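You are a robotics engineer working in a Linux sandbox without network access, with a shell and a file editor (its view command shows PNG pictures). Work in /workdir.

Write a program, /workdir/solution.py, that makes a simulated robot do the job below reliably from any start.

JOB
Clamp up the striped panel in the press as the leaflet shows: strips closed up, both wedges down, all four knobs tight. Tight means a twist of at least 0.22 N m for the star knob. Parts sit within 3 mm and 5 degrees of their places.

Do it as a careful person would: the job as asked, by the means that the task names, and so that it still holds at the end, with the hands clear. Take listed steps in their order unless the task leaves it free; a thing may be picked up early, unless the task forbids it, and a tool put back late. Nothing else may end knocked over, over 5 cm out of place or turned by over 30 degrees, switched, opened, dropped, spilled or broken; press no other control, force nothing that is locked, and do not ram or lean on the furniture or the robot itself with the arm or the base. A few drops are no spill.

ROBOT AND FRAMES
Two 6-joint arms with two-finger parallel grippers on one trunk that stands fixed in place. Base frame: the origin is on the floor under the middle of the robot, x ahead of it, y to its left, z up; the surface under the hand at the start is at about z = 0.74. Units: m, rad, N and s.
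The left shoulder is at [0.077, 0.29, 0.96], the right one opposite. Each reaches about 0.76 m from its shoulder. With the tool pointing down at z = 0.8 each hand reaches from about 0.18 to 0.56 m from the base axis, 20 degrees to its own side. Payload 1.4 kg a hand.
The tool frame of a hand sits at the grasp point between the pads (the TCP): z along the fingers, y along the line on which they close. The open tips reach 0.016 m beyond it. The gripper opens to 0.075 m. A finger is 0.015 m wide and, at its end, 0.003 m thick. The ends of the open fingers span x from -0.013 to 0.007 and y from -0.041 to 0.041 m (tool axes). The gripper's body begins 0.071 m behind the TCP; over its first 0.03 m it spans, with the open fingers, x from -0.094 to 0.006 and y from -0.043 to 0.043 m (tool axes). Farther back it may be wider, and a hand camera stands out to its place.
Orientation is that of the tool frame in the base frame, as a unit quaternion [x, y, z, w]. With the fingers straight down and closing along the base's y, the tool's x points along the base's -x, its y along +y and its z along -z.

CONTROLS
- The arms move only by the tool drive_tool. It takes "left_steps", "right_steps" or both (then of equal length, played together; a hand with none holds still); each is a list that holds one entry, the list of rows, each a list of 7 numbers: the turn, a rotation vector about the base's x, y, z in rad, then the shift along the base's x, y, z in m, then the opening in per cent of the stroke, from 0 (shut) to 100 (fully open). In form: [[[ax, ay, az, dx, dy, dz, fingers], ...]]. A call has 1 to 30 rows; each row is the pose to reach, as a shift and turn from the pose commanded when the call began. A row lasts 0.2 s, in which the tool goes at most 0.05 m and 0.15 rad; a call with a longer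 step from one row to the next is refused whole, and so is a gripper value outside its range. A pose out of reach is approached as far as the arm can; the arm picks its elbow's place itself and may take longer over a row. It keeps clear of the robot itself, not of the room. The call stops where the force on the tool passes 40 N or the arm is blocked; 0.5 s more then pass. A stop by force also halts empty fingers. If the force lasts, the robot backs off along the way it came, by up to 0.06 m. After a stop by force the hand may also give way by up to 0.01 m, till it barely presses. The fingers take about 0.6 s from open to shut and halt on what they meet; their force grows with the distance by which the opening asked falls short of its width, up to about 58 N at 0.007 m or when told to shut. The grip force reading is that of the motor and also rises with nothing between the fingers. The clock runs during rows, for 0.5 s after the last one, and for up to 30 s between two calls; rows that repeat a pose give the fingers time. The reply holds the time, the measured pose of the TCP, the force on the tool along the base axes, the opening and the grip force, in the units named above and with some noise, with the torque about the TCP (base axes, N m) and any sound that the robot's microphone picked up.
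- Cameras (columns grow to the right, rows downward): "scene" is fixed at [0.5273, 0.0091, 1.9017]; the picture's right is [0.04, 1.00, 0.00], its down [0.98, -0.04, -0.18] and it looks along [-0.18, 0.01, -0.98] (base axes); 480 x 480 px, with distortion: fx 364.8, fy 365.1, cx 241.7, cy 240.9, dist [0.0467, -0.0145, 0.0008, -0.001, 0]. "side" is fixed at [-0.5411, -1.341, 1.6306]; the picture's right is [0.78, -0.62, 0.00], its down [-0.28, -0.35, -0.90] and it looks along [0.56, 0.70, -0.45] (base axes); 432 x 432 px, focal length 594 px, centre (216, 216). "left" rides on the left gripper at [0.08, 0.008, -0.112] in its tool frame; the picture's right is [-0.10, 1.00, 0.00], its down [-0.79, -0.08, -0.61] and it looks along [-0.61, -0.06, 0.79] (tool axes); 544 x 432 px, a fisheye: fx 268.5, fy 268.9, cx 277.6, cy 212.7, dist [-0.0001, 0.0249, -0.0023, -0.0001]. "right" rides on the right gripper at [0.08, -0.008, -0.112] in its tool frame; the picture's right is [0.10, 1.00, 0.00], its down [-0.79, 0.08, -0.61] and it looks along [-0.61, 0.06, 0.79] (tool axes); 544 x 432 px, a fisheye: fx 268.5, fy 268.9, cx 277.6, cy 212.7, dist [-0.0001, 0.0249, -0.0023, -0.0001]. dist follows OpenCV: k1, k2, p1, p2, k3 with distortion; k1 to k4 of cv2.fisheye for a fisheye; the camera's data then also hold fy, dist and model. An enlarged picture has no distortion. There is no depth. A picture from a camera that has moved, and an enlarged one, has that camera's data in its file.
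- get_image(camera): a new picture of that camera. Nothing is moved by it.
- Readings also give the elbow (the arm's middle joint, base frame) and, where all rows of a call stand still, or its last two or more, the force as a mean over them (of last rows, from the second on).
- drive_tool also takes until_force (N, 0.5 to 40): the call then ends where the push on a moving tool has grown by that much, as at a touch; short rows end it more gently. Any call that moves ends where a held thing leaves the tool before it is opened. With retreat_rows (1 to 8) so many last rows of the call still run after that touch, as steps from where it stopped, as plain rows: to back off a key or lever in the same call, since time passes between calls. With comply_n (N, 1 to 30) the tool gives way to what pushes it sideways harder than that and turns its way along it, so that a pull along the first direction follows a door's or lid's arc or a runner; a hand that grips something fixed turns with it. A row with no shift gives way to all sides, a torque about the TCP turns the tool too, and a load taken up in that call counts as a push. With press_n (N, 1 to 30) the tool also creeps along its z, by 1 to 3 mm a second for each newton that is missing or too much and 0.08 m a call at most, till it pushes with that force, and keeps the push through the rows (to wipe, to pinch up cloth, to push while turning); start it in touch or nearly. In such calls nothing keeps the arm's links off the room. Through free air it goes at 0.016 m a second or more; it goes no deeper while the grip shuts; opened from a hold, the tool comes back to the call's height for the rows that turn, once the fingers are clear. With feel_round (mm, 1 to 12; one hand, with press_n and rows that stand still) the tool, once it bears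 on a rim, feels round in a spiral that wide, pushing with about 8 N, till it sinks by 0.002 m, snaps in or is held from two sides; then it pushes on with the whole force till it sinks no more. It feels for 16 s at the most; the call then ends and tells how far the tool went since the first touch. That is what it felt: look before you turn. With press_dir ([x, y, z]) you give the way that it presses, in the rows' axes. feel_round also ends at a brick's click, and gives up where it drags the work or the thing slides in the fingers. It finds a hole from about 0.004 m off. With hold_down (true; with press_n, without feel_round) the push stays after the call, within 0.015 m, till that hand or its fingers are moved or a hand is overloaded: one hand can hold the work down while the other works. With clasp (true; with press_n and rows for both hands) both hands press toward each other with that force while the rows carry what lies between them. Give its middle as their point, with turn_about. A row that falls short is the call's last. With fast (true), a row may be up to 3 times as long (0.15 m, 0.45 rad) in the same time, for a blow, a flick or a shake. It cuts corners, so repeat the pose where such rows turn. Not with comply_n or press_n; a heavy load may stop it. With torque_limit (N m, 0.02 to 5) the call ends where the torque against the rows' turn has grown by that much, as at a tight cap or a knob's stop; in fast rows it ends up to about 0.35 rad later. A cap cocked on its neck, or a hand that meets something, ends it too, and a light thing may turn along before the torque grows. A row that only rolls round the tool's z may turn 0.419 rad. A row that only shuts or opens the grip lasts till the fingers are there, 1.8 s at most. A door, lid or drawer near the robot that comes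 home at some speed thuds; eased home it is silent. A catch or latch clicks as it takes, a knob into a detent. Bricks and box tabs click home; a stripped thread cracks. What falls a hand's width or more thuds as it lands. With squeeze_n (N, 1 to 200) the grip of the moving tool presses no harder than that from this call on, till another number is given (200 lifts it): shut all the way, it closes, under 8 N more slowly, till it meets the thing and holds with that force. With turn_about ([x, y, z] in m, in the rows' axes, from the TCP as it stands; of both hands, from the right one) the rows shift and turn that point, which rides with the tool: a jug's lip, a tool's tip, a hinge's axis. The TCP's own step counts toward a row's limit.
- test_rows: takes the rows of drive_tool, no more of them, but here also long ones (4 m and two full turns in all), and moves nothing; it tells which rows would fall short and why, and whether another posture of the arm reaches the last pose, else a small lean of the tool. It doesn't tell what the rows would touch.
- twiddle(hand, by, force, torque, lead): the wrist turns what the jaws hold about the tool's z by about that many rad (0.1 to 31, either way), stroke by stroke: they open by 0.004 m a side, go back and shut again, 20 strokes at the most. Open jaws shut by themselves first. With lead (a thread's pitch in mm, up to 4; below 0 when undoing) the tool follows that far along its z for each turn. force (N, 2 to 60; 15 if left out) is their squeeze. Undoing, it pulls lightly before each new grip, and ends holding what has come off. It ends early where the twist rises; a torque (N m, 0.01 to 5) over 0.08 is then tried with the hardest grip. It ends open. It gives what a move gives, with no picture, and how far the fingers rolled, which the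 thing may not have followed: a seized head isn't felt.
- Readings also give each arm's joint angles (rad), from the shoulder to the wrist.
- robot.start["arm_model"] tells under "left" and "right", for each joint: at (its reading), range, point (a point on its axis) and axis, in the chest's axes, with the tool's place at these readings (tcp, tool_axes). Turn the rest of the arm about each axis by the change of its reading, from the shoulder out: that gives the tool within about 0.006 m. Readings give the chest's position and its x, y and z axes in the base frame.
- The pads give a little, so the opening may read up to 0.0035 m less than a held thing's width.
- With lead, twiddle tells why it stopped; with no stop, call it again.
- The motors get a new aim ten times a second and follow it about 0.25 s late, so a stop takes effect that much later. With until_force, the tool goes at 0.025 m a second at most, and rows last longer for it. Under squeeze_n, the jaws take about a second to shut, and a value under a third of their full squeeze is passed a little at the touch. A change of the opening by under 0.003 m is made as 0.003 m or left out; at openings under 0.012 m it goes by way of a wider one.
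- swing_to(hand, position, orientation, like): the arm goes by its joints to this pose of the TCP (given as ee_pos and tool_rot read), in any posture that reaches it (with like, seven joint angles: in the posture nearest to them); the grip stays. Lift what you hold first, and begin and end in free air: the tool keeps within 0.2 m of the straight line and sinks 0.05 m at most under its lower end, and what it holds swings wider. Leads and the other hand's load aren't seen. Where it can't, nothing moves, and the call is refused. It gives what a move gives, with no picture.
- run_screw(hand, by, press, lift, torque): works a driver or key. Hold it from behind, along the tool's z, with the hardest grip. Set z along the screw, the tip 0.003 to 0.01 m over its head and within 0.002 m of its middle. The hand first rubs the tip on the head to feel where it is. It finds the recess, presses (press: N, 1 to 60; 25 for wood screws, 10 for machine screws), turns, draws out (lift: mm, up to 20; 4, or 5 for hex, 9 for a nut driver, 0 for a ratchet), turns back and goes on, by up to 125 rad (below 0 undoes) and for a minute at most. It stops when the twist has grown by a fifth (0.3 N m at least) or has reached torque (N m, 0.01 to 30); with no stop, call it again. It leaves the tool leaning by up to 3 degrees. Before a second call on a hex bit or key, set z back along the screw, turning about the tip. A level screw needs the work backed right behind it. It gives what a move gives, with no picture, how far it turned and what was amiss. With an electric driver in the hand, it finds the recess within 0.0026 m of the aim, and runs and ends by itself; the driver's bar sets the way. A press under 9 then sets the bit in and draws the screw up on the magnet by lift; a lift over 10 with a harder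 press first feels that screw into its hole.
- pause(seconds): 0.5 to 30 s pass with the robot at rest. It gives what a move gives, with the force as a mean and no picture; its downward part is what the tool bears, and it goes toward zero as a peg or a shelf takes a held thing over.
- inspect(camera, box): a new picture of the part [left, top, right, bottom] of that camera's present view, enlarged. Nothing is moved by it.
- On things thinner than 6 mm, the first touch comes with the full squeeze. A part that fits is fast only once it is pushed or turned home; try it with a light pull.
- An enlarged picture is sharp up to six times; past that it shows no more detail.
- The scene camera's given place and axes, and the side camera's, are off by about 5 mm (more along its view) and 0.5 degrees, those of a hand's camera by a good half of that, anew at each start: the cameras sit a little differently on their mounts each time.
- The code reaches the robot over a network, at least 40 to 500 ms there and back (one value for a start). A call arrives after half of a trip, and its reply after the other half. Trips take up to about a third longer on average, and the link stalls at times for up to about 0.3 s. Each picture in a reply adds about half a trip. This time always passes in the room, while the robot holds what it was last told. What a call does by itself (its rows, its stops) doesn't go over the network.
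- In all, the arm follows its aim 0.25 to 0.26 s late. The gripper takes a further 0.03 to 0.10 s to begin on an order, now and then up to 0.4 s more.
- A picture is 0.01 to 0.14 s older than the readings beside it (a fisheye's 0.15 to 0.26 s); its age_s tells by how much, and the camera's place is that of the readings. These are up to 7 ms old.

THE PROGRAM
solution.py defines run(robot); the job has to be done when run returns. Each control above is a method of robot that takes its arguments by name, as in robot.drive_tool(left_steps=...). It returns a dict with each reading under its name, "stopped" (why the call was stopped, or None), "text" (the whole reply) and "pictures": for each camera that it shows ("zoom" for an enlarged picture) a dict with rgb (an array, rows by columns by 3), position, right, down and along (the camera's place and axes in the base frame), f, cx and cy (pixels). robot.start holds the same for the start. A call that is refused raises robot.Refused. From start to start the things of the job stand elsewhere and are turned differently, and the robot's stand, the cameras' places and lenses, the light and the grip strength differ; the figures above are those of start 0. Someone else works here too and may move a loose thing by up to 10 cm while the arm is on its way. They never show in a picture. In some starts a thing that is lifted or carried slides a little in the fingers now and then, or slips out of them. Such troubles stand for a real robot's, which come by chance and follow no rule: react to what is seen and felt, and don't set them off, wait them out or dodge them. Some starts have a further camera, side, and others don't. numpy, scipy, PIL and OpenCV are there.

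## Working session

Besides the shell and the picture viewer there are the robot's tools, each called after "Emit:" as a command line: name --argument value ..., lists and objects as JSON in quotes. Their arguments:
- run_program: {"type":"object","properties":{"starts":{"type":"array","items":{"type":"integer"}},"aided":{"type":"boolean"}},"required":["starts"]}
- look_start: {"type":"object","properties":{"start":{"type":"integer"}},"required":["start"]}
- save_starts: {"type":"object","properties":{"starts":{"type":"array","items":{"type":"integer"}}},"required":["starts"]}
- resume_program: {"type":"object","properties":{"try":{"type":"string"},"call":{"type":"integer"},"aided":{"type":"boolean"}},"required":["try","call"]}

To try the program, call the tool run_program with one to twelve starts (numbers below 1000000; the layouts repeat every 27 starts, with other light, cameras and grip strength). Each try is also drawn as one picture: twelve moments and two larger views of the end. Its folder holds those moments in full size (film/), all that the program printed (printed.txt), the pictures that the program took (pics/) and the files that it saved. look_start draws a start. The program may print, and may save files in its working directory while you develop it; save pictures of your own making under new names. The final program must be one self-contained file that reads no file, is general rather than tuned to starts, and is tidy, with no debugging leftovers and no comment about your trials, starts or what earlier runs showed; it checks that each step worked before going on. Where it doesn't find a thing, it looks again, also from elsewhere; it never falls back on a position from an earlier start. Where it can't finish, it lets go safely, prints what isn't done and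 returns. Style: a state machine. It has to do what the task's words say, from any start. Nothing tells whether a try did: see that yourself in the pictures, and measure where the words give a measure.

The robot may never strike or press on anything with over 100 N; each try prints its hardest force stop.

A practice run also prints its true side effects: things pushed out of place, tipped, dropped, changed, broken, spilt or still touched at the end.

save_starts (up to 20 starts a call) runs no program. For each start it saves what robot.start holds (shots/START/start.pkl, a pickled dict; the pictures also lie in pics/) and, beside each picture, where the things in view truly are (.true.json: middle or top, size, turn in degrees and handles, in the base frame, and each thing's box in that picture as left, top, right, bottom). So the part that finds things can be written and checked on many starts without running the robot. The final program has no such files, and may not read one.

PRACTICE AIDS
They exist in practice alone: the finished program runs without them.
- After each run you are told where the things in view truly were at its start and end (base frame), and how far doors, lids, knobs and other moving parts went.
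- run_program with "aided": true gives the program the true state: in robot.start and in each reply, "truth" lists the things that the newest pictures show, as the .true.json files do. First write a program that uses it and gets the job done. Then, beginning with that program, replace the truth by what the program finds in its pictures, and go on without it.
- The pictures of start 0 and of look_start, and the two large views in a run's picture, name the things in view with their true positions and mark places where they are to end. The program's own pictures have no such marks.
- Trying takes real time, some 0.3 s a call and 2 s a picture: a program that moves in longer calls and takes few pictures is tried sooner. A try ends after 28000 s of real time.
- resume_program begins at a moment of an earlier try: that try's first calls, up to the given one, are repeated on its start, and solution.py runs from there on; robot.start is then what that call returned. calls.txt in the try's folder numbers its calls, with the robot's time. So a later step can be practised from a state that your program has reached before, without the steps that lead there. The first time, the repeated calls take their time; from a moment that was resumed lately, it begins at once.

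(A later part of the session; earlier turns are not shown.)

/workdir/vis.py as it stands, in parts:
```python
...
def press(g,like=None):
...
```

```bash
cd /workdir; cat src/h_job.py src/k_run.py; cat tmp/main_dev.py
```

```text
# ---------------------------------------------------------------- the steps of the job

# From the fence toward the robot: each strip's kind, the width of its top and its turn (a wide ash has its groove at -y).
PANEL = [("wide ash", 0.036, -1), ("narrow walnut", 0.020, -1), ("narrow ash", 0.026, -1), ("wide walnut", 0.028, -1),
         ("narrow ash", 0.026, -1), ("narrow walnut", 0.020, -1), ("wide ash", 0.036, 1)]
STRIP_X = FENCE_X - np.cumsum([width for _, width, _ in PANEL]) + [width / 2 for _, width, _ in PANEL]
PANEL_END_X = FENCE_X - sum(width for _, width, _ in PANEL)
# How far short of its place each strip is left until the wedges go in, and by how much more it may be.
SHORT = [(0.008, 0.004)] * 4 + [(0.007, 0.002), (0.0043, 0.0012), (0.0024, 0.0007)]
WEDGE_X, WEDGE_DOWN, WEDGE_SLOPE = -0.0984, 0.0228, 0.007 / 0.045
BLOCK_X, BLOCK_TOP = -0.1085, 0.047
THREAD_START, LEAD = 0.0772, 0.00125 / (2 * np.pi)
KNOB_GRIP, KNOB_OPEN, TURN_STEP = np.array([0, 0, 0.0155]), 0.052, 0.125
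FREE_RUN, TIGHT = 34.0, 0.37


class Press(Cell):
    """The things that can be done at the press, each checked through a hand's camera."""

    def __init__(self, robot):
        super().__init__(robot)
        self.placed = []

    def spare(self, kind):
        return [thing for thing in self.things if thing.kind == kind and thing not in self.placed]

    def in_press(self, kind):
        return [thing for thing in self.placed if thing.kind.endswith(kind)]

    def handiest(self):
        return sorted(self.hands, key=lambda hand: hand.parked)

    @staticmethod
    def sits(thing, goal, shift, turn):
        """Whether the thing's top lies that near to where it belongs, along and about the goal's axes."""
        top = Pose(thing.shape.high[2] * Z)
        off = top.twist_to(goal.inv @ thing.pose @ top)
        note("SITS", thing.kind, np.round(off * 1e3, 1).tolist())  #D
        return np.all(np.abs(off) <= np.r_[shift, turn])

    def accept(self, thing, goal, shift, turn):
        if not self.sits(thing, goal, shift, turn):
            raise Trouble(f"the {thing.kind} does not sit right")
        self.placed.append(thing)

    def calibrate(self, hand):
        """Find the fingers in the camera's picture, then look at the press from three sides."""
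        hand.find_fingers()
        for heading, lean, x, y in ((-0.5, 0.3, -0.03, 0.06), (0.3, 0.6, 0.0, 0.0), (-1.4, 0.45, -0.07, 0.05)):
            pose = pad_pose(self.press.pose((x, y * hand.side, 0.16)), heading * hand.side, lean)
            if hand.solve(pose) is not None:
                self.travel(hand, pose)
                self.look(hand)

    def misplaced(self):
        """Look over the finished work from both sides, and name the parts that are off their places."""
        press, off = self.press.pose, set()
        for hand in self.handiest():
            stands = (pad_pose(press((x, 0.07 * hand.side, 0.13)), -0.5 * hand.side, lean) for x in (-0.06, -0.09) for lean in (0.45, 0.3, 0.6))
            tool = next((tool for tool in stands if self.reaches(hand, tool)), None)
            if tool is None:
                continue
            self.travel(hand, tool)
            wedge = self.in_press("wedge")[hand.side > 0]
            with suppress(Trouble):
                self.sight_wedge(hand, wedge, 0.002)
            if not self.sits(wedge, self.wedge_place(hand.side), [0.003, 0.003, 0.004], [0.09] * 3):
                off.add(wedge.kind)
            off |= {thing.kind for thing, item in self.look(hand)[1].items() if thing in self.placed and item.seen > 50 and item.agree < 0.3}
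        return sorted(off)

    # ---- strips

    def lay_strip(self, k):
        """Lay the strip on the runners, short of its place: its near end goes in first, against the side rail."""
        kind, width, way = PANEL[k]
        x = min(STRIP_X[k] - (0.017 if k == len(PANEL) - 1 else 0.025), -0.04)
        hand, goal = self.fetch(self.spare(kind), self.press.pose @ Pose.flat(x, 0, RUNNER_TOP, way * np.pi / 2))
        strip = hand.held
        near = unit(((goal @ hand.grasp.inv).R[:, 0]) * [1, 1, 0])
        dipped = goal.nudged(np.r_[0.002 * Z, 0.07 * np.cross(Z, near)], goal.p + 0.068 * near)
        self.hover(hand, dipped.shifted(0.022 * Z - 0.004 * near))
        poses = [dipped.shifted(-0.004 * near), dipped.shifted(0.0025 * near), goal.shifted(0.0025 * near)]
        hand.move(*[pose @ hand.grasp.inv for pose in poses], step=0.004, learn=0)
        self.release(hand, 0.006)
        strip.pose = goal
        self.rise(hand, 0.04)
        self.measure(hand, strip, lying(0.002, 0.01))
        self.accept(strip, goal, [0.008, 0.01, 0.003], [0.12, 0.03, 0.08])

    def get_behind(self, k):
        """Bring both fingertips over the runners behind the strip; gives the hand, its pose there and with the strip home."""
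        strip, press = self.placed[k], self.press.pose
        point = np.array([STRIP_X[k] - PANEL[k][1] / 2 - 0.012, 0, RUNNER_TOP + 0.0135])
        stands = ((hand, press @ pad_pose(point, 0, lean)) for lean in (0.35, 0.5, 0.62) for hand in self.handiest())
        hand, home = next(((hand, home) for hand, home in stands if self.reaches(hand, home.shifted(0.01 * X))), (None, None))
        if hand is None:
            raise Trouble("no hand reaches the fence")
        back = STRIP_X[k] - strip.shape.high[1] - press.inv(strip.pose(strip.shape.corners))[:, 0].min()
        start = home.shifted(-(max(back, 0) + 0.008) * press.R[:, 0])
        hand.opening = 0.05
        self.travel(hand, start.shifted(0.03 * Z))
        return hand, start, home

    def strip_place(self, k, short=0.0):
        press = self.press.pose
        return press @ Pose.flat(STRIP_X[k] - short, 0, RUNNER_TOP, np.sign(wrap(self.placed[k].pose.yaw - press.yaw)) * np.pi / 2)

    def sight_strips(self, hand, k, short):
        """Measure the strip, which should lie about that far short of its place and have pushed on those ahead."""
        for j, strip in enumerate(self.placed[:k + 1]):
            strip.pose = self.strip_place(j, short if j == k else min(short, self.slack(j).mean()))
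        self.measure(hand, strip, lying(0.003, 0.01))
        note("strip", k, "short", short * 1e3, "slack", self.slack(k) * 1e3, np.array([self.slack(j).mean() for j in range(k)]) * 1e3)  #D
        return self.slack(k)

    def close_strip(self, k):
        """Push the strip onto those ahead in short strokes; the panel's last way to the fence is left to the wedges."""
        hand, start, home = self.get_behind(k)
        self.measure(hand, self.placed[k], loose(0.0015, [0.02, 0.015, 0.01]))
        if not self.sits(self.placed[k], self.strip_place(k, self.slack(k).mean()), [0.004, 0.003, 0.0035], [0.15, 0.025, 0.08]):
            return False
        hand.move(start)
        ahead, (short, leeway) = self.press.pose.R[:, 0], SHORT[k]
        aim, drag = home.shifted(-short * ahead), 0.4 * sum(strip.weight for strip in self.placed[:k])
        for _ in range(12):
            hand.move(aim, step=0.006, force=np.r_[drag * ahead, 0, 0, 0], learn=0)
            felt = max((home.p - hand.tool.p) @ ahead, 0)
            hand.move(aim.shifted(-0.012 * ahead), step=0.012, learn=0)
            right, left = self.sight_strips(hand, k, felt)
            if max(right, left) < short + leeway:
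                break
            skew_by = np.clip((right - left) / (2 * SLOT_Y), -0.015, 0.015)
            aim = aim.nudged(0.8 * np.r_[max((right + left) / 2 - short, 0) * ahead, skew_by * Z], aim(PAD))
        self.rise(hand, 0.04)
        return self.sight_strips(hand, k, (right + left) / 2).max() < short + leeway + 0.001

    def slack(self, k):
        """How far the strip lies short of its place, at the right and at the left wedge."""
        ends = self.press.pose.inv(self.placed[k].pose(np.outer([-1, 1], SLOT_Y * X)))
        return STRIP_X[k] - ends[np.argsort(ends[:, 1]), 0]

    # ---- wedges

    def wedge_place(self, side, above=0.0):
        """A wedge's pose against its block, that far above its place."""
        return self.press.pose @ Pose((WEDGE_X - WEDGE_SLOPE * above, side * SLOT_Y, WEDGE_DOWN + above))

    def wedge_height(self, wedge):
        return wedge.pose(wedge.shape.high * Z)[2] - wedge.shape.high[2] - BENCH - WEDGE_DOWN

    def sight_wedge(self, hand, wedge, doubt):
        """Measure how far the wedge stands above its place."""
        spread = loose([0.0002, 0.001, doubt], [0.015, 0.003, 0.004])
        spread[:3, 2] -= WEDGE_SLOPE * doubt * self.press.pose.R[:, 0]
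        self.measure(hand, wedge, spread, hand.box_round(wedge.middle, 180))
        return self.wedge_height(wedge)

    def set_wedge(self, side):
        """Hang the wedge's thin end into the middle of its slot and let it slide down."""
        hand, goal = self.fetch(self.spare("wedge"), self.wedge_place(side, 0.016))
        wedge = hand.held
        slack = np.clip(self.slack(len(PANEL) - 1)[int(side > 0)], 0, 0.004)
        entry = self.press.pose @ Pose(((BLOCK_X + PANEL_END_X - slack) / 2 - 0.0035, side * SLOT_Y, PANEL_TOP + 0.004))
        self.hover(hand, entry.shifted(0.012 * Z), CLOSE)
        drift = np.zeros(3)
        for attempt in range(10):
            aim = entry.shifted(-drift)
            if attempt:
                hand.move(aim.shifted(0.012 * Z) @ hand.grasp.inv, step=0.006, learn=0)
            hand.move(aim @ hand.grasp.inv, step=0.004, learn=0)
            self.look(hand, zoom=CLOSE)
            miss = ((hand.tool @ hand.grasp).p - entry.p) * [1, 1, 0]
            drift += 0.6 * miss
            note("  wedge miss", miss * 1e3, (hand.tool @ hand.grasp).twist_to(entry)[2:] * 1e3)  #D
            if np.abs(miss).max() < 0.0008 + 0.0002 * attempt:
                hand.move(aim.shifted(-0.014 * Z) @ hand.grasp.inv, step=0.004, learn=0)
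                self.look(hand, zoom=CLOSE)
                note("  wedge in", self.press.pose.inv((hand.tool @ hand.grasp).p) * 1e3)  #D
                if (hand.tool @ hand.grasp).p[2] < BENCH + BLOCK_TOP - 0.003:
                    break
        else:
            raise Trouble("a wedge does not enter its slot")
        grip = hand.grasp.inv
        self.release(hand, 0.008)
        wedge.pose = self.wedge_place(side, 0.008)
        for attempt in range(4):
            self.rise(hand, 0.025)
            place = self.wedge_place(side, self.sight_wedge(hand, wedge, 0.005))
            if self.sits(wedge, place, [0.003, 0.0014, 0.003], [0.04, 0.1, 0.06]) or attempt == 3:
                break
            self.straighten(hand, place @ grip)
            wedge.pose = place
        self.accept(wedge, place, [0.003, 0.003, 0.003], [0.08, 0.1, 0.08])

    def straighten(self, hand, tool):
        """Shut the fingers on a thing that stands loosely, which brings it into line with them, and let go again."""
        opening = hand.opening
        hand.move(tool.shifted(0.008 * Z))
        hand.arrive(tool, tool.shifted(0.008 * Z))
        hand.set_opening(0)
        hand.set_opening(opening)

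    def tap_wedge(self, wedge, height):
        """Tap the wedge down with the fingertips, a little deeper each time, until it stands no higher than that."""
        top = wedge.pose((0.001, 0, 0.045))
        poses = [Pose(top, tool_axes(heading, lean)) @ Pose((0, 0, -0.0155)) for lean in (0.45, 0.3, 0.15, 0) for heading in (0, -0.4, 0.4)]
        hand, tool = next(((hand, tool) for tool in poses for hand in self.handiest()
                           if self.reaches(hand, tool) and hand.can_push(tool, np.r_[-15 * Z, 0, 0, 0])), (None, None))
        if hand is None:
            raise Trouble("no hand can tap a wedge")
        hand.opening = 0.016
        self.travel(hand, tool.shifted(0.016 * Z))
        first = now = self.sight_wedge(hand, wedge, 0.002)
        depth = -0.001
        while now > height:
            if depth > first - now + 0.04:
                raise Trouble("a wedge does not go down")
            hand.move(tool.shifted(-depth * Z), tool.shifted(-depth * Z), tool.shifted((0.016 + now - first) * Z), step=0.008, learn=0)
            before, now = now, self.sight_wedge(hand, wedge, 0.0015)
            note("  tap", depth * 1e3, "->", now * 1e3, self.press.pose.inv(wedge.pose.p)[:2] * 1e3)  #D
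            depth += np.clip(0.3 * now, 0.0007, 0.002) * (1 if before - now < 0.002 else 0.5)
        self.rise(hand, 0.02)

    def settle_panel(self):
        """With the wedges down, the strips lie at their places for good."""
        for k, strip in enumerate(self.placed[:len(PANEL)]):
            strip.pose = self.strip_place(k, 0.0007)
        for thing in self.placed:
            thing.settled = True

    # ---- bars and knobs

    def slip_over_studs(self, hand, on_top, holes):
        """Lower the held thing's holes over the studs; if it stays on top, lift it and try a little to one side."""
        def sunk():
            return (on_top(holes) - (hand.tool @ hand.grasp)(holes))[:, 2].min()

        self.hover(hand, on_top.shifted(0.012 * Z), CLOSE)
        drift = np.zeros(3)
        for attempt in range(16):
            wanted = on_top.shifted(min(attempt // 2, 5) * 0.0002 * RANDOM.normal(size=3) * [1, 1, 0])
            aim = wanted.shifted(-drift)
            hand.move(*[aim.shifted(h * Z) @ hand.grasp.inv for h in (0.004, -0.009)], step=0.003, learn=0)
            drift += 0.35 * ((hand.tool @ hand.grasp).p - wanted.p) * [1, 1, 0]
            note("  sunk", sunk() * 1e3, hand.force)  #D
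            if sunk() > 0.0035:
                self.look(hand, zoom=CLOSE)
                note("  seen", sunk() * 1e3)  #D
                if sunk() > 0.004:
                    return
            hand.move(aim.shifted(0.012 * Z) @ hand.grasp.inv, step=0.004, learn=0)
            self.look(hand, zoom=CLOSE)
        raise Trouble(f"the {hand.held.kind} does not go over the stud")

    def set_bar(self, side):
        hand, goal = self.fetch(self.spare("bar"), self.press.pose @ Pose.flat(0, side * STUD_Y, PANEL_TOP))
        bar = hand.held
        self.slip_over_studs(hand, goal.shifted((STUD_TOP - PANEL_TOP) * Z), np.outer([-1, 1], STUD_X * X))
        hand.move(goal.shifted(0.003 * Z) @ hand.grasp.inv, step=0.004, learn=0)
        self.release(hand, 0.008)
        bar.pose = goal
        self.rise(hand, 0.04)
        self.measure(hand, bar, loose([0.001, 0.001, 0.003], [0.02, 0.02, 0.005]))
        self.accept(bar, goal, [0.004, 0.003, 0.005], [0.1, 0.04, 0.03])
        bar.pose, bar.settled = goal, True

    def start_knob(self, stud):
        hand, goal = self.fetch(self.spare("knob"), self.press.pose @ Pose(stud + THREAD_START * Z))
        knob = hand.held
        self.slip_over_studs(hand, goal.shifted((STUD_TOP - THREAD_START) * Z), np.zeros((1, 3)))
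        hand.follow([hand.q], learn=0)
        self.release(hand, 0.012)
        knob.pose = Pose.flat(*goal.p, knob.pose.yaw)
        self.rise(hand, 0.03)
        self.measure(hand, knob, loose([0.0007, 0.0007, 0.002], [0.02, 0.02, 0.3]), CLOSE)
        self.accept(knob, Pose.flat(*goal.p, knob.pose.yaw), [0.003, 0.003, 0.0035], [0.12, 0.12, 1])
        knob.pose, knob.stud, knob.settled = Pose.flat(*goal.p, knob.pose.yaw), goal.p, True

    def widest_stroke(self, knob):
        """The hand, its lean and its longest clockwise run of headings round the knob."""
        point = np.r_[knob.stud[:2], BENCH + BAR_TOP] + KNOB_GRIP

        def elbow(hand, tool):
            """The elbow's bend at that pose, or 0 where the hand does not fit."""
            q = hand.solve(tool, 0.03)
            fits = (q is not None and hand.solve(tool.shifted(0.02 * Z), 0.02) is not None and hand.trunk_gap(q) > 0.008
                    and self.clearance(tool, KNOB_OPEN, ignore=[knob], beyond=0.006) > 0.004)
            return q[2] if fits else 0

        options = []
        for hand in self.hands:
            headings = bearing(hand.side, point) + np.arange(15, -16, -1) * TURN_STEP
            for lean in LEANS:
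                bends = np.array([elbow(hand, pad_pose(point, heading, lean)) for heading in headings])
                for least, worth in ((0.75, 1), (0.6, 0.65), (0.45, 0.3)):
                    ends = np.flatnonzero(np.diff(np.r_[0, bends > least, 0])).reshape(-1, 2)
                    worth *= (1 - 0.4 * abs(lean)) * (1 - 0.1 * hand.parked)
                    options += [((b - a - 1) * worth, hand, lean, headings[a:b]) for a, b in ends if b - a > 2]
        if not options:
            raise Trouble("no hand can turn a knob")
        note("STROKES", [(round(o[0], 1), o[1].name, o[2], len(o[3])) for o in sorted(options, key=lambda o: -o[0])[:2]])  #D
        return max(options, key=lambda option: option[0])[1:]

    def sight_knob(self, hand, knob, tool):
        """Look at the knob from over the tool's pose; gives how much higher it stands than its turns have brought it."""
        counted = knob.pose = Pose.flat(*knob.stud[:2], max(knob.stud[2] - knob.turned * LEAD, BENCH + BAR_TOP), knob.pose.yaw)
        for height in (0.02, 0.035):
            self.travel(hand, self.raised(hand, tool, height) or tool.shifted(0.02 * Z))
            if self.look(hand, {knob: np.diag([0, 0, 0.0015, 0, 0, 0.3])[:, [2, 5]]}, CLOSE)[1][knob].found:
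                break
        behind = knob.pose.p[2] - counted.p[2]
        note("knob turned", knob.turned, "seen higher by", behind * 1e3, height)  #D
        knob.pose = Pose.flat(*counted.p, knob.pose.yaw)
        return behind

    def twist_knob(self, hand, knob, tools):
        """Turn the gripped knob through the tool's poses and give the twist, in N m, that is felt at the end."""
        path, before = [hand.solve(tool, -0.04) for tool in tools], hand.tool
        try:
            hand.follow(path + path[-1:] * 3, force=np.r_[-2 * Z, 0, 0, 0], ramp=min(len(path), 2), learn=0)
        finally:
            turned = -np.unwrap([0] + [before.twist_to(tool)[5] for tool in tools[:-1] + [hand.tool]])[-1]
            knob.turned, knob.pose = knob.turned + turned, knob.pose.nudged(np.r_[0, 0, 0, 0, 0, -turned])
            knob.pose.p[2] = max(knob.stud[2] - knob.turned * LEAD, BENCH + BAR_TOP)
        return (hand.moment + np.cross(hand.tool.p - knob.pose.p, hand.force))[2]

    def screw(self, knob, until=np.inf):
        """Turn the knob in strokes until it has made that many rad or is tight; small steps near its seat."""
        hand, lean, headings = self.widest_stroke(knob)

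        def tools(headings):
            return [pad_pose(knob.pose(KNOB_GRIP), heading, lean) for heading in headings]

        def swing(first, last):
            run = headings[min(first, last):max(first, last) + 1][::1 if last > first else -1]
            hand.follow([hand.solve(tool, -0.04) for tool in tools(run)])

        at, tight, hand.opening = len(headings) // 2, 0, KNOB_OPEN
        middle, = tools([headings[at]])
        self.sight_knob(hand, knob, middle)
        hand.move(middle.shifted(0.008 * Z), step=0.005)
        hand.arrive(middle, middle.shifted(0.008 * Z))
        while knob.turned < min(until, 2 * FREE_RUN) and tight < 2:
            swing(at, 0)
            hand.set_opening(0)
            if abs(hand.width - KNOB_WIDTH + 0.0015) > 0.005:
                raise Trouble("the fingers missed a knob")
            at = 0
            while at + 1 < len(headings) and knob.turned < until and tight < 2:
                free = (FREE_RUN - knob.turned) / TURN_STEP if knob.twist < 0.15 else 0
                steps = int(max(free + 1, 3 if knob.twist < 0.15 else 2 if knob.twist < TIGHT else 1))
                felt = self.twist_knob(hand, knob, tools(headings[at + 1:at + 1 + steps]))
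                if free > 0:
                    knob.drag.append(felt)
                at, knob.twist = min(at + steps, len(headings) - 1), felt - np.clip(np.median(knob.drag), 0, 0.15)
                tight = tight + 1 + (knob.twist >= 1.5 * TIGHT) if knob.twist >= TIGHT else 0
                note("  twist", round(knob.turned, 2), round(felt, 2), round(knob.twist, 2), hand.force)  #D
            hand.set_opening(KNOB_OPEN)
        swing(at, len(headings) // 2)
        behind = self.sight_knob(hand, knob, tools([headings[len(headings) // 2]])[0])
        if behind > 0.003:
            knob.turned = max(knob.turned - behind / LEAD, 0)
            raise Trouble("a knob does not come down")
        return tight >= 2


# ---------------------------------------------------------------- the state machine

class State(Enum):
    SURVEY = auto()
    CALIBRATE = auto()
    SEARCH = auto()
    LAY_STRIP = auto()
    CLOSE_STRIP = auto()
    SET_WEDGE = auto()
    DRIVE_WEDGES = auto()
    SET_BAR = auto()
    START_KNOB = auto()
    RUN_DOWN = auto()
    TIGHTEN = auto()
    CHECK = auto()
    RECOVER = auto()
    GIVE_UP = auto()
    END = auto()


STUDS = [np.array([e * STUD_X, s * STUD_Y, 0]) for e in (1, -1) for s in (-1, 1)]
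ORDER = [kind for kind, _, _ in PANEL] + ["wedge"] * 2 + ["bar"] * 2 + ["knob"] * 4
PATIENCE = 6


class Job(Press):
    def __init__(self, robot):
        super().__init__(robot)
        self.uncalibrated, self.closed, self.driven, self.tight = list(self.hands), 0, False, []
        self.troubles, self.last_seen = [], {}

    def steps_left(self):
        """The states whose work is not yet done, in their order, each with what is lacking."""
        strips, knobs = len(self.in_press("ash") + self.in_press("walnut")), self.in_press("knob")
        steps = [(self.uncalibrated, State.CALIBRATE, "finding the hands"),
                 (self.closed < strips, State.CLOSE_STRIP, "closing up the strips"),
                 (len(knobs) < 4 and not self.spare(ORDER[len(self.placed)]), State.SEARCH, "finding the next part"),
                 (strips < len(PANEL), State.LAY_STRIP, "laying the strips"),
                 (len(self.in_press("wedge")) < 2, State.SET_WEDGE, "setting the wedges"),
                 (not self.driven, State.DRIVE_WEDGES, "pushing the wedges down"),
                 (len(self.in_press("bar")) < 2, State.SET_BAR, "laying the bars"),
                 (len(knobs) < 4, State.START_KNOB, "putting on the knobs"),
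                 (any(knob.turned < FREE_RUN and knob.twist < TIGHT for knob in knobs), State.RUN_DOWN, "running the knobs down"),
                 (len(self.tight) < 8, State.TIGHTEN, "tightening the knobs"),
                 (True, State.CHECK, "the last check")]
        return {state: work for due, state, work in steps if due}

    def on_survey(self):
        for hand in self.hands:
            if self.press is None:
                hand.park()
            self.retire(hand)
        if self.press is None:
            self.press = self.survey.find_press()
        else:
            self.survey.photograph(self.press)
        loose_before = [thing for thing in self.things if thing.weight and thing not in self.placed]
        kept = self.placed + [thing for thing in loose_before if thing.sighted and thing.place[2] > BENCH + 0.006]
        self.things = [self.press] + kept + self.survey.find_loose(self.press, kept)
        for thing in loose_before:
            if all(other.kind != thing.kind or np.linalg.norm(other.place - thing.place) > 0.02 for other in self.things):
                self.last_seen[thing.kind] = thing.place
        note("SURVEY", [(t.kind, round(getattr(t, "quality", 0), 1)) for t in self.things if t not in kept])  #D
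        note("MISSING", [kind for kind in COUNT if sum(thing.kind == kind for thing in self.things) < COUNT[kind]], "TOPPLED" * any(t.weight and t.toppled for t in self.things))  #D

    def on_search(self):
        """Look again for the part that is needed next: from above, and then through the hands."""
        kind = ORDER[len(self.placed)]
        self.on_survey()
        if not self.spare(kind):
            thing = self.search(kind, self.last_seen.get(kind, self.press.pose.p))
            self.things = [other for other in self.things if other.kind != "stranger" or not other.holds(thing.middle)] + [thing]

    def on_calibrate(self):
        self.calibrate(self.uncalibrated[0])
        self.uncalibrated.pop(0)

    def on_lay_strip(self):
        self.lay_strip(self.closed)

    def on_close_strip(self):
        if not self.close_strip(self.closed):
            self.placed.pop()
            raise Trouble("a strip does not close up")
        self.closed += 1

    def on_set_wedge(self):
        self.set_wedge((-1, 1)[len(self.in_press("wedge"))])

    def on_drive_wedges(self):
        for height in (0.005, 0.001):
            for wedge in self.in_press("wedge"):
                if self.wedge_height(wedge) > height:
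                    self.tap_wedge(wedge, height)
        self.settle_panel()
        self.driven = True

    def on_set_bar(self):
        self.set_bar((-1, 1)[len(self.in_press("bar"))])

    def on_start_knob(self):
        self.start_knob(STUDS[len(self.in_press("knob"))])

    def on_run_down(self):
        self.screw(next(knob for knob in self.in_press("knob")[::-1] if knob.turned < FREE_RUN and knob.twist < TIGHT), FREE_RUN)

    def on_tighten(self):
        """Go round the knobs twice, since each one shifts the load on its partner."""
        knob = self.in_press("knob")[len(self.tight) % 4]
        if not self.screw(knob):
            raise Trouble("a knob does not get tight")
        self.tight.append(knob)

    def on_check(self):
        off = self.misplaced()
        for hand in self.hands:
            self.retire(hand)
        print("not done: out of place is a " + " and a ".join(off) if off else "done: strips closed up, both wedges down, all four knobs tight")
        return State.END

    def let_go(self):
        """Put down what is still held, and free the fingers."""
        for hand in self.hands:
            if hand.held and hand.width > EMPTY:
                self.rise(hand, BENCH + 0.12 - hand.tool.p[2])
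                self.put_aside(hand)
            hand.held = None
            if hand.opening < hand.width:
                hand.set_opening(hand.width + 0.012)

    def on_recover(self):
        self.let_go()
        return State.SURVEY

    def on_give_up(self):
        print(f"not done: {', '.join(self.steps_left().values())} ({self.troubles[-1]})")
        self.let_go()
        for hand in self.hands:
            self.retire(hand)
        return State.END

    def run(self, state=State.SURVEY):
        while state is not State.END:
            note("STATE", state.name, getattr(self.robot, "n", 0), getattr(self.robot, "last", {}).get("clock"))  #D
            DEV.hook(self, state)  #D
            try:
                before, after = state, getattr(self, "on_" + state.name.lower())()
                state = after or next(iter(self.steps_left()))
                if before not in (State.SURVEY, State.SEARCH, State.RECOVER):
                    self.troubles = []
            except Trouble as trouble:
                note("TROUBLE", trouble)  #D
                self.troubles.append(trouble)
                if state is State.GIVE_UP:
                    return
                state = State.RECOVER if len(self.troubles) < PATIENCE else State.GIVE_UP


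def run(robot):
    Job(robot).run()
import sys; sys.path.insert(0,'/workdir/frozen'); import core; sys.path.insert(0,'/workdir')
from dev import *
def run(robot):
    f='/workdir/tmp/resume.txt'; DEV.halt=open('/workdir/tmp/halt.txt').read().split(); DEV.report=['DRIVE_WEDGES','SET_BAR','CHECK']
    with suppress(Halt):
        if os.path.exists(f):
            path,*state=open(f).read().split(); os.remove(f); job=restore(robot,path); job.troubles=[]
            job.run(State[state[0]] if state else next(iter(job.steps_left())))
        else: Job(Counted(robot)).run()
```

```bash
cd /workdir; sed -n 268,280p src/f_cell.py; cat dev.py; cat tmp/main_exp.py tmp/exp_top.py; cat tmp/sub.py; cat tr.sh; df -h /workdir | tail -1
```

```text
    def reaches(self, hand, tool):
        """Whether the hand can come straight down to this pose."""
        low = hand.solve(tool, 0.02)
        high = None if low is None else hand.solve(tool.shifted(0.035 * Z), 0.0)
        return high is not None and min(hand.trunk_gap(low), hand.trunk_gap(high)) > 0.004

    def find_hold(self, hand, thing, pose, grip, taking):
        """The handiest way for the hand to take the thing at that pose with this grip, or to leave it there."""
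        fits = LEAVING if not taking else TAKING + BRUSHING if grip.rough else TAKING
        for tilt in (0, 0.14, -0.14, 0.28, -0.28) if taking and thing.shape.radius > 0.1 else (0,):
            tilted = [tool.nudged(np.r_[0.014 * abs(tilt) * Z, tilt * np.cross(tool.R[:, 1], Z)], tool(PAD)) for tool in grip.tools]
            rooms = [joint_room(hand.solve(pose @ tool)) for tool in tilted]
import sys,pickle,time,json; sys.path.insert(0,'/workdir')
from core import *
from tools_m import *
np.set_printoptions(precision=2,suppress=True,linewidth=190,legacy="1.25")
KIND={'wide ash strip':'wide ash','narrow ash strip':'narrow ash','wide walnut strip':'wide walnut','narrow walnut strip':'narrow walnut','oak clamping bar':'bar','press wedge':'wedge','star knob':'knob'}
def true_things(T):
    out=[]
    for t in T:
        k=KIND.get(t['name'])
        if k: out.append((k,Pose.flat(t['centre'][0],t['centre'][1],t['foot_top_z'][0],np.radians(t['yaw'])+(np.pi/2 if k=='bar' else np.pi/6 if k=='knob' else 0))))
    return out
def draw(m,k=0,scale=2,crop=None):
    v=m.views[k]; im=cv2.resize(v.rgb,None,fx=scale,fy=scale,interpolation=cv2.INTER_CUBIC)
    for item,view,P,T,w in m.groups:
        if view is v:
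            for u,w_ in (v.pixels(item.local(P))+.5)*scale-.5:
                if 1<=u<im.shape[1]-1 and 0<=w_<im.shape[0]-1: im[max(int(w_+.5)-1,0):int(w_+.5)+1,int(u+.5)-1:int(u+.5)+1]=(0,255,255) if not item.rides else (255,0,255)
    return im
import os,traceback
class Counted:
    def __init__(s,robot,n=0): s._r,s.n,s.start,s.Refused=robot,n,robot.start,robot.Refused; s.last=robot.start
    def __getattr__(s,k):
        f=getattr(s._r,k)
        def g(**kw):
            s.n+=1; r=f(**kw)
            if 'clock' in r: s.last=r
            extra=[l for l in r['text'].split('\n') if any(w in l.lower() for w in ('sound','click','thud','crack','heard','stopp','short'))]
            if extra or k in('twiddle',): note('CALL',s.n,k,extra if k!='twiddle' else r['text'][:300])
            return r
        return g
def checkpoint(job,name):
    r=job.robot; job.robot=None
    for h in job.hands: h.robot=None
    pickle.dump((job,r.n,DEV.n),open(f'ck_{name}.pkl','wb')); attach(job,r); note('CHECKPOINT',name,'call',r.n,'clock',r.last.get('clock'))
def attach(job,r):
    job.robot=r
    for h in job.hands: h.robot=r
def restore(robot,path):
    job,n,DEV.n=pickle.load(open('/workdir/runs/'+path,'rb')); attach(job,Counted(robot,n))
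    for t in job.things: t.shape=SHAPES[t.kind]
    return job
def start_no(): return int(os.getcwd().split('start')[-1].split('_')[0])
def true_world(job):
    for h in job.hands: h.park()
    T=job.robot.get_image(camera='scene')['truth']; s=start_no()%27; pp=pickle.load(open('/workdir/tmp/presspos.pkl','rb'))[s]
    job.press=Thing('press',Pose.flat(.415+.05*round((pp[0]-.415)/.05),-.07+.05*round((pp[1]+.07)/.05),BENCH))
    job.things=[job.press]+[Thing(k,p@Pose.flat(0,0,0,np.pi/2) if k=='wedge' else p) for k,p in true_things(T)]
def tell(job,h,kind='star knob',near=None):
    T=job.robot.get_image(camera=h.name)['truth']; near=h.tool.p if near is None else near
    t=min([t for t in T if t['name']==kind],key=lambda t:np.linalg.norm(np.subtract(t['centre'],near)),default=None)
    note('   TRUTH',t and {k:v for k,v in t.items() if k not in('name','size','box')})
def attach(job,r):
    job.robot=job.survey.robot=r
    for h in job.hands: h.robot=r
def checkpoint(job,name):
    r=job.robot; attach(job,None); v,job.survey.views=job.survey.views,[]; p,job.survey.plan=getattr(job.survey,'plan',None),None
    pickle.dump((job,r.n,DEV.n),open(f'ck_{name}.pkl','wb')); attach(job,r); job.survey.views,job.survey.plan=v,p
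def restore(robot,path):
    job,n,DEV.n=pickle.load(open(glob.glob('/workdir/runs/'+path)[0],'rb')); attach(job,Counted(robot,n))
    for t in job.things: t.shape=SHAPES.get(t.kind,t.shape)
    return job
import glob
def hook(job,state):
    checkpoint(job,job.robot.n)
    if state is State.RECOVER:
        for h in job.hands:
            if not h.parked: job.robot.get_image(camera=h.name)
        job.robot.get_image(camera='scene')
DEV.hook=staticmethod(hook)
def rep(job,tag=''):
    T=job.robot.get_image(camera='scene').get('truth',[]); o=job.press.pose.p; o=np.array([.415+.05*round((o[0]-.415)/.05),-.07+.05*round((o[1]+.07)/.05),.74])
    note('TRUTH',tag,' '.join('%s%s'%(t['name'].split()[-1][:2],np.round((t['centre']-o)*1e3).astype(int).tolist()) for t in sorted(T,key=lambda t:(t['name'].split()[-1],-t['centre'][0])) if t['centre'][2]>.77 and abs(t['centre']-o)[:2].max()<.15).replace(', ',','))
class Halt(Exception): pass
def hook(job,state):
    checkpoint(job,job.robot.n)
    if state is State.RECOVER:
        for h in job.hands:
            if not h.parked: job.robot.get_image(camera=h.name)
        job.robot.get_image(camera='scene')
    if state.name in getattr(DEV,'report',()): rep(job)
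    if state.name in getattr(DEV,'halt',()):
        for h in job.hands: job.retire(h)
        rep(job); raise Halt
DEV.hook=staticmethod(hook)
Thing.settled=False
import sys; sys.path.insert(0,'/workdir/frozen'); import core; sys.path.insert(0,'/workdir')
from dev import *
exec(open('/workdir/tmp/exp_top.py').read())
def run(robot):
    s=start_no(); DEV.halt=[]; DEV.report=['DRIVE_WEDGES','SET_BAR','CHECK']
    if s==210: return topple(robot,[('wedge',[.03]),('wedge',[.06]),('wedge',[1]),('wedge',[3]),('wedge',[2]),('wedge',[1,5])])
    if s==202: return topple(robot,[('knob',[.03]),('knob',[.06]),('knob',[1]),('knob',[2]),('knob',[2,3])])
    Job(Counted(robot)).run()
def attempt(job,f):
    for i in range(4):
        try: return f()
        except Trouble as e:
            note('TROUBLE',e)
            with suppress(Trouble): job.let_go()
            job.on_survey()
def tru(job,kind,near):
    T=job.robot.get_image(camera='scene')['truth']; name={'wedge':'press wedge','knob':'star knob'}[kind]
    t=min([t for t in T if t['name']==name],key=lambda t:np.linalg.norm(np.subtract(t['centre'],near)))
    note('TRUTH',{k:v for k,v in t.items() if k not in('name','box')})
def topple(robot,tests):
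    job=Job(Counted(robot)); job.on_survey(); job.on_calibrate(); job.on_calibrate(); last={}
    for kind,path in tests:
        note('STATE',f'{kind}{path}'.replace(' ',''),job.robot.n)
        goal=job.wedge_place(-1,.03) if kind=='wedge' else job.press.pose@Pose(STUDS[2]+.1*Z)
        def near(p): return min(job.spare(kind),key=lambda t:np.linalg.norm(t.place-p))
        at=[last.get(kind,np.array([.4,-.3,.74]))]
        for k in path:
            def go():
                t=near(at[0])
                if isinstance(k,float):
                    hand,_=job.fetch([t],goal); job.rise(hand,k-.025); job.release(hand,.03); job.rise(hand,.03); at[0]=t.pose.p*[1,1,0]+BENCH*Z; t.sighted=False; return
                G=GRIPS[kind][t.rest]; old=[g.rough for g in G]
                if t.toppled:
                    for g in G: g.rough=not(g.lean in(-.6,-.45,.99,.93,1.11) and g.cost<9)
                try:
                    goals=list(job.free_spots(type('T',(),dict(kind='wide ash',rest=Pose(),pose=t.pose,shape=t.shape)),RESTS[kind][k]))[::3]
                    for _ in range(4):
                        c=job.plan([t],goals)
                        if c is None: raise Trouble('noplan')
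                        _,hold,end=c
                        if job.pick(t,hold):
                            job.set_down(hold.hand,end.pose@end.tool@hold.tool.inv); at[0]=t.place
                            if end.pose in goals: break
                finally:
                    for g,o in zip(G,old): g.rough=o
            attempt(job,go)
        job.on_survey(); tru(job,kind,at[0]); checkpoint(job,job.robot.n)
        t=near(at[0]); note('TRUTH seen',t.place,RESTS[kind].index(t.rest),getattr(t,'quality',0),job.robot.n)
        def back():
            hand,_=job.fetch([near(at[0])],goal); t=hand.held; job.put_aside(hand); at[0]=t.place
        attempt(job,back); job.on_survey(); tru(job,kind,at[0]); last[kind]=at[0]
def sub(f,*pairs):
    f='/workdir/src/'+f; s=open(f).read()
    for a,b in pairs:
        assert a in s,(f,a)
        s=s.replace(a,b)
    open(f,'w').write(s)
#!/bin/bash
# troubles, with the state before
grep "^STATE\|^TROUBLE\|^CALL\|^MISSING \[.\+\]\|^TRUTH\|^FETCH.*rough" /workdir/runs/$1*/notes.txt -h | sed 's/ \(st\|ba\|kn\)\[[^]]*\]//g; s/^CALL [0-9]* drive_tool \["\(left\|right\) hand out of reach.*/OOR/; /^CALL.*held thing/d; s/stopped in row [0-9]* ([a-z ]*): //; s/; the commanded.*//; s/^FETCH \([a-z]*\) .* lean \([0-9.]*\) rough.*/rough \1 \2/' | awk '/^STATE (RECOVER|SURVEY)/{next}/^STATE/{s=$2" "$3; next}{print s": "$0}' | cut -c1-${2:-130} | uniq -c | sed 's/^ *1 //; s/^ *//'
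/dev/vda        252G  6.7G   75G   9% /
```

```bash
cd /workdir; cp -r src tmp/src_v4; cat > mkfinal.py <<'E'
import glob,re,ast,collections
text=''.join(open(f).read() for f in sorted(glob.glob('/workdir/src/[a-z]_*.py')))
text=open('/workdir/src/0_doc.txt').read()+'\n'.join(l for l in text.split('\n') if not l.endswith('#D'))
tree=ast.parse(text)
open('/workdir/final.py','w').write(text)
words=collections.Counter(re.findall(r'[A-Za-z_]\w*',text))
print('used once:',sorted({n for node in ast.walk(tree) for n in ([node.name] if isinstance(node,(ast.FunctionDef,ast.ClassDef)) else [node.id] if isinstance(node,ast.Name) and isinstance(node.ctx,ast.Store) else [node.attr] if isinstance(node,ast.Attribute) and isinstance(node.ctx,ast.Store) else [node.asname or node.name] if isinstance(node,ast.alias) else []) if words[n]==1 and not n.startswith('on_')}))
for f in ast.walk(tree):
    if isinstance(f,ast.FunctionDef):
        st={n.id for n in ast.walk(f) if isinstance(n,ast.Name) and isinstance(n.ctx,ast.Store)}|{a.arg for a in f.args.args}; ld={n.id for n in ast.walk(f) if isinstance(n,ast.Name) and isinstance(n.ctx,ast.Load)}
        if st-ld-{'_','self'}: print('unused in',f.name,st-ld-{'_','self'})
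at={n.attr for n in ast.walk(tree) if isinstance(n,ast.Attribute) and isinstance(n.ctx,ast.Store)}-{n.attr for n in ast.walk(tree) if isinstance(n,ast.Attribute) and isinstance(n.ctx,ast.Load)}
print('attrs never read',at,'| leftovers',re.findall(r'note\(|DEV|truth|open\(',text),'| lines',text.count('\n'),'| longest',max(map(len,text.split('\n'))))
E
cat > src/0_doc.txt <<'E'
"""Clamp up the striped panel in the press.

The scene camera finds the press and the loose parts. The hands' cameras then match the parts' edges to
measure each part before it is taken, in the fingers, and at its place; the same matches teach each arm
where its readings are wrong. A state machine (Job) lays and closes up the strips, sets and taps down the
wedges, lays the bars, and starts, runs down and tightens the knobs. After any trouble it puts down what
it holds, surveys the bench again and goes on with the first step that is not yet done.
"""

E
cat > final.sh <<'E'
#!/bin/bash
cd /workdir; python mkfinal.py && cp final.py solution.py
E
chmod +x final.sh; ./final.sh; python -c "import solution"
```

```text
used once: ['__call__', '__matmul__']
unused in search {'items'}
unused in lay_strip {'width'}
unused in set_wedge {'goal'}
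attrs never read {'lean'} | leftovers [] | lines 2143 | longest 155
```

```bash
cd /workdir; ./tr.sh 049_start205 160; grep -n "^strip 6\|^strip 5\|wedge miss\|wedge in\|SITS wedge\|^STATE SET_W" runs/049_start205/notes.txt | head -40; echo; grep -h "^strip [56]" runs/04[89]_start*/notes.txt | cut -c1-100 | head -80
```

```text
LAY_STRIP 112: TROUBLE a narrow ash has been moved
SET_WEDGE 311: TROUBLE the wedge is not where it was expected
SET_WEDGE 362: rough wedge 1.11
SET_WEDGE 362: TROUBLE a wedge does not enter its slot
SET_WEDGE 511: TROUBLE a wedge does not enter its slot
SET_WEDGE 624: TROUBLE a wedge does not enter its slot
SET_WEDGE 743: TROUBLE a wedge does not enter its slot
SET_WEDGE 854: TROUBLE a wedge does not enter its slot
425:strip 5 short 3.8912 slack [5.57 5.33] [4.35 4.26 4.44 4.83 5.07]
430:strip 5 short 2.8329 slack [4.18 4.38] [3.37 3.04 3.25 3.66 3.9 ]
434:strip 5 short 4.2834 slack [4.57 4.58] [3.85 3.58 3.94 4.09 4.18]
483:strip 6 short 0.0 slack [0.72 0.7 ] [-0.   -0.1   0.34  0.46  0.68  0.61]
487:strip 6 short 0.7121 slack [0.63 0.83] [0.55 0.21 0.61 0.54 0.81 0.64]
488:STATE SET_WEDGE 311 541.4
510:  wedge miss [-0.25  0.84 -0.  ] [ 0.18 -2.45 -2.27  1.51]
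516:  wedge miss [0.45 0.24 0.  ] [-0.73 -1.04  3.09  0.79]
521:  wedge in [-99.09 -99.79  40.77]
586:STATE SET_WEDGE 362 593.1
630:  wedge miss [2.48 3.86 0.  ] [-10.46 -12.05  15.72  -2.68]
636:  wedge miss [-2.47 -2.49  0.  ] [-9.33 -1.13 -2.84  1.19]
642:  wedge miss [-0.33 -0.8   0.  ] [-9.07 -4.17  1.61 -1.2 ]
647:  wedge in [ -99.48 -100.48   61.38]
653:  wedge miss [-0.21 -0.06  0.  ] [ -7.58 -11.59   2.1   -5.79]
658:  wedge in [-99.45 -99.9   60.41]
664:  wedge miss [-0.07  0.26  0.  ] [-6.43 -2.22  0.2  -2.25]
669:  wedge in [-99.33 -99.69  59.2 ]
675:  wedge miss [ 0.34 -0.9   0.  ] [-5.48 -1.96  4.42  0.28]
680:  wedge in [ -98.91 -100.88   58.73]
686:  wedge miss [0.37 0.23 0.  ] [-5.17  2.18 -0.26 -1.52]
691:  wedge in [-98.79 -99.81  58.52]
697:  wedge miss [ 1.28 -0.97  0.  ] [-5.24 -2.56  3.16  2.6 ]
702:  wedge in [ -98.05 -100.87   58.57]
708:  wedge miss [-0.09  0.38  0.  ] [-5.13  2.13  0.15 -1.15]
713:  wedge in [-99.41 -99.53  58.57]
719:  wedge miss [ 0.37 -0.98  0.  ] [-5.2   2.63  1.31  2.33]
724:  wedge in [ -98.98 -100.8    58.6 ]
791:STATE SET_WEDGE 511 770.2
812:  wedge miss [1.23 0.43 0.  ] [-4.72 -5.63 16.12 -1.97]
818:  wedge miss [-0.76  0.21  0.  ] [-4.95 -0.67  2.82 -0.2 ]
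823:  wedge in [-99.78 -99.85  58.5 ]
829:  wedge miss [-0.14 -1.59  0.  ] [-5.11  2.38  1.81 -0.73]
835:  wedge miss [1.01 2.18 0.  ] [-4.95 -1.67  5.59 -2.57]
841:  wedge miss [ 1.12 -1.08  0.  ] [-5.05  0.37  6.82 -4.2 ]
846:  wedge in [ -97.88 -100.89   58.42]
852:  wedge miss [-2.43 -0.07  0.  ] [-5.24  2.37 -4.44 -2.99]
858:  wedge miss [1.07 0.28 0.  ] [-5.04 -3.07  5.62 -0.4 ]
863:  wedge in [-97.89 -99.7   58.41]
869:  wedge miss [-0.54 -0.86  0.  ] [-5.21  3.44  0.64  0.48]

strip 5 short 3.0984 slack [6.07 4.61] [3.65 3.55 3.66 4.21 4.45]
strip 5 short 1.5189 slack [4.26 2.76] [1.93 1.84 1.94 2.42 2.71]
strip 5 short 3.5092 slack [4.45 2.97] [2.85 2.51 2.81 2.99 3.21]
strip 6 short 1.3916 slack [2.53 1.96] [1.95 1.5  1.6  1.67 1.69 1.81]
strip 6 short 2.2431 slack [2.89 1.76] [2.29 1.85 2.06 1.92 2.22 2.13]
strip 5 short 2.3832 slack [4.8  3.98] [3.04 2.74 2.77 3.16 3.41]
strip 5 short 4.3936 slack [5.28 4.3 ] [4.01 3.55 3.87 3.86 4.19]
strip 6 short 2.5477 slack [3.41 3.4 ] [3.02 2.29 2.61 2.45 2.69 2.64]
strip 6 short 2.4736 slack [2.96 3.  ] [2.79 2.12 2.52 2.3  2.6  2.28]
strip 6 short 2.9775 slack [2.86 3.08] [3.09 2.31 2.74 2.31 2.93 2.39]
strip 5 short 6.4484 slack [5.14 5.09] [6.   5.71 5.69 5.48 5.31]
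strip 5 short 5.1128 slack [5.21 5.1 ] [5.31 5.06 5.15 5.08 5.08]
strip 6 short 2.7454 slack [3.59 2.93] [2.75 2.46 2.87 2.92 3.01 3.02]
strip 6 short 1.6547 slack [2.54 2.63] [1.65 1.69 2.11 2.16 2.31 2.36]
strip 6 short 2.5874 slack [2.58 2.53] [2.21 2.09 2.37 2.4  2.51 2.42]
strip 5 short 5.0506 slack [4.61 3.19] [4.79 4.65 4.54 4.37 4.17]
strip 5 short 3.8999 slack [4.61 3.04] [3.92 3.86 3.82 3.82 3.79]
strip 6 short 1.6382 slack [2.25 2.16] [1.55 1.62 1.8  1.83 2.06 2.14]
strip 6 short 2.2036 slack [2.29 2.27] [2.05 2.06 2.21 2.2  2.33 2.32]
strip 5 short 4.2602 slack [3.73 2.88] [4.25 3.98 3.79 3.37 3.13]
strip 5 short 3.3076 slack [3.52 2.84] [3.71 3.19 3.19 2.75 2.87]
strip 6 short 1.1429 slack [1.91 1.58] [1.5  0.97 1.19 0.98 1.17 1.09]
strip 6 short 1.7489 slack [2.26 1.79] [1.83 1.35 1.53 1.33 1.82 1.54]
strip 5 short 6.5896 slack [6.67 6.18] [6.55 6.35 6.43 6.22 6.3 ]
strip 5 short 2.6619 slack [4.62 4.33] [3.34 3.09 3.21 3.87 4.1 ]
strip 5 short 4.475 slack [4.64 4.74] [4.09 3.73 4.11 4.18 4.36]
strip 6 short 1.2219 slack [2.72 2.66] [1.45 1.21 1.27 1.63 1.78 2.07]
strip 6 short 2.6898 slack [2.89 2.71] [2.04 1.59 1.77 2.21 2.51 2.5 ]
strip 5 short 5.7338 slack [4.12 4.64] [5.16 4.9  4.95 4.71 4.51]
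strip 5 short 4.3819 slack [4.06 4.49] [4.56 4.34 4.34 4.16 4.21]
strip 6 short 2.0162 slack [2.8  2.94] [2.15 2.02 2.22 2.34 2.59 2.63]
strip 6 short 2.8672 slack [2.68 3.16] [2.6  2.48 2.68 2.69 2.93 2.82]
strip 5 short 3.4353 slack [5.16 4.86] [3.72 3.88 4.12 4.56 4.89]
strip 5 short 5.0066 slack [5.39 5.17] [4.4  4.6  4.96 5.05 5.25]
strip 6 short 2.4632 slack [4.05 2.16] [2.49 2.5  2.67 2.74 2.74 2.89]
strip 6 short 1.5556 slack [3.58 1.88] [1.9  1.93 2.05 2.19 2.27 2.51]
strip 6 short 0.9819 slack [2.58 1.46] [1.26 1.21 1.38 1.44 1.63 1.83]
strip 6 short 2.016 slack [2.66 1.71] [1.8  1.76 1.92 1.97 2.17 2.17]
strip 5 short 3.8912 slack [5.57 5.33] [4.35 4.26 4.44 4.83 5.07]
strip 5 short 2.8329 slack [4.18 4.38] [3.37 3.04 3.25 3.66 3.9 ]
strip 5 short 4.2834 slack [4.57 4.58] [3.85 3.58 3.94 4.09 4.18]
strip 6 short 0.0 slack [0.72 0.7 ] [-0.   -0.1   0.34  0.46  0.68  0.61]
strip 6 short 0.7121 slack [0.63 0.83] [0.55 0.21 0.61 0.54 0.81 0.64]
```

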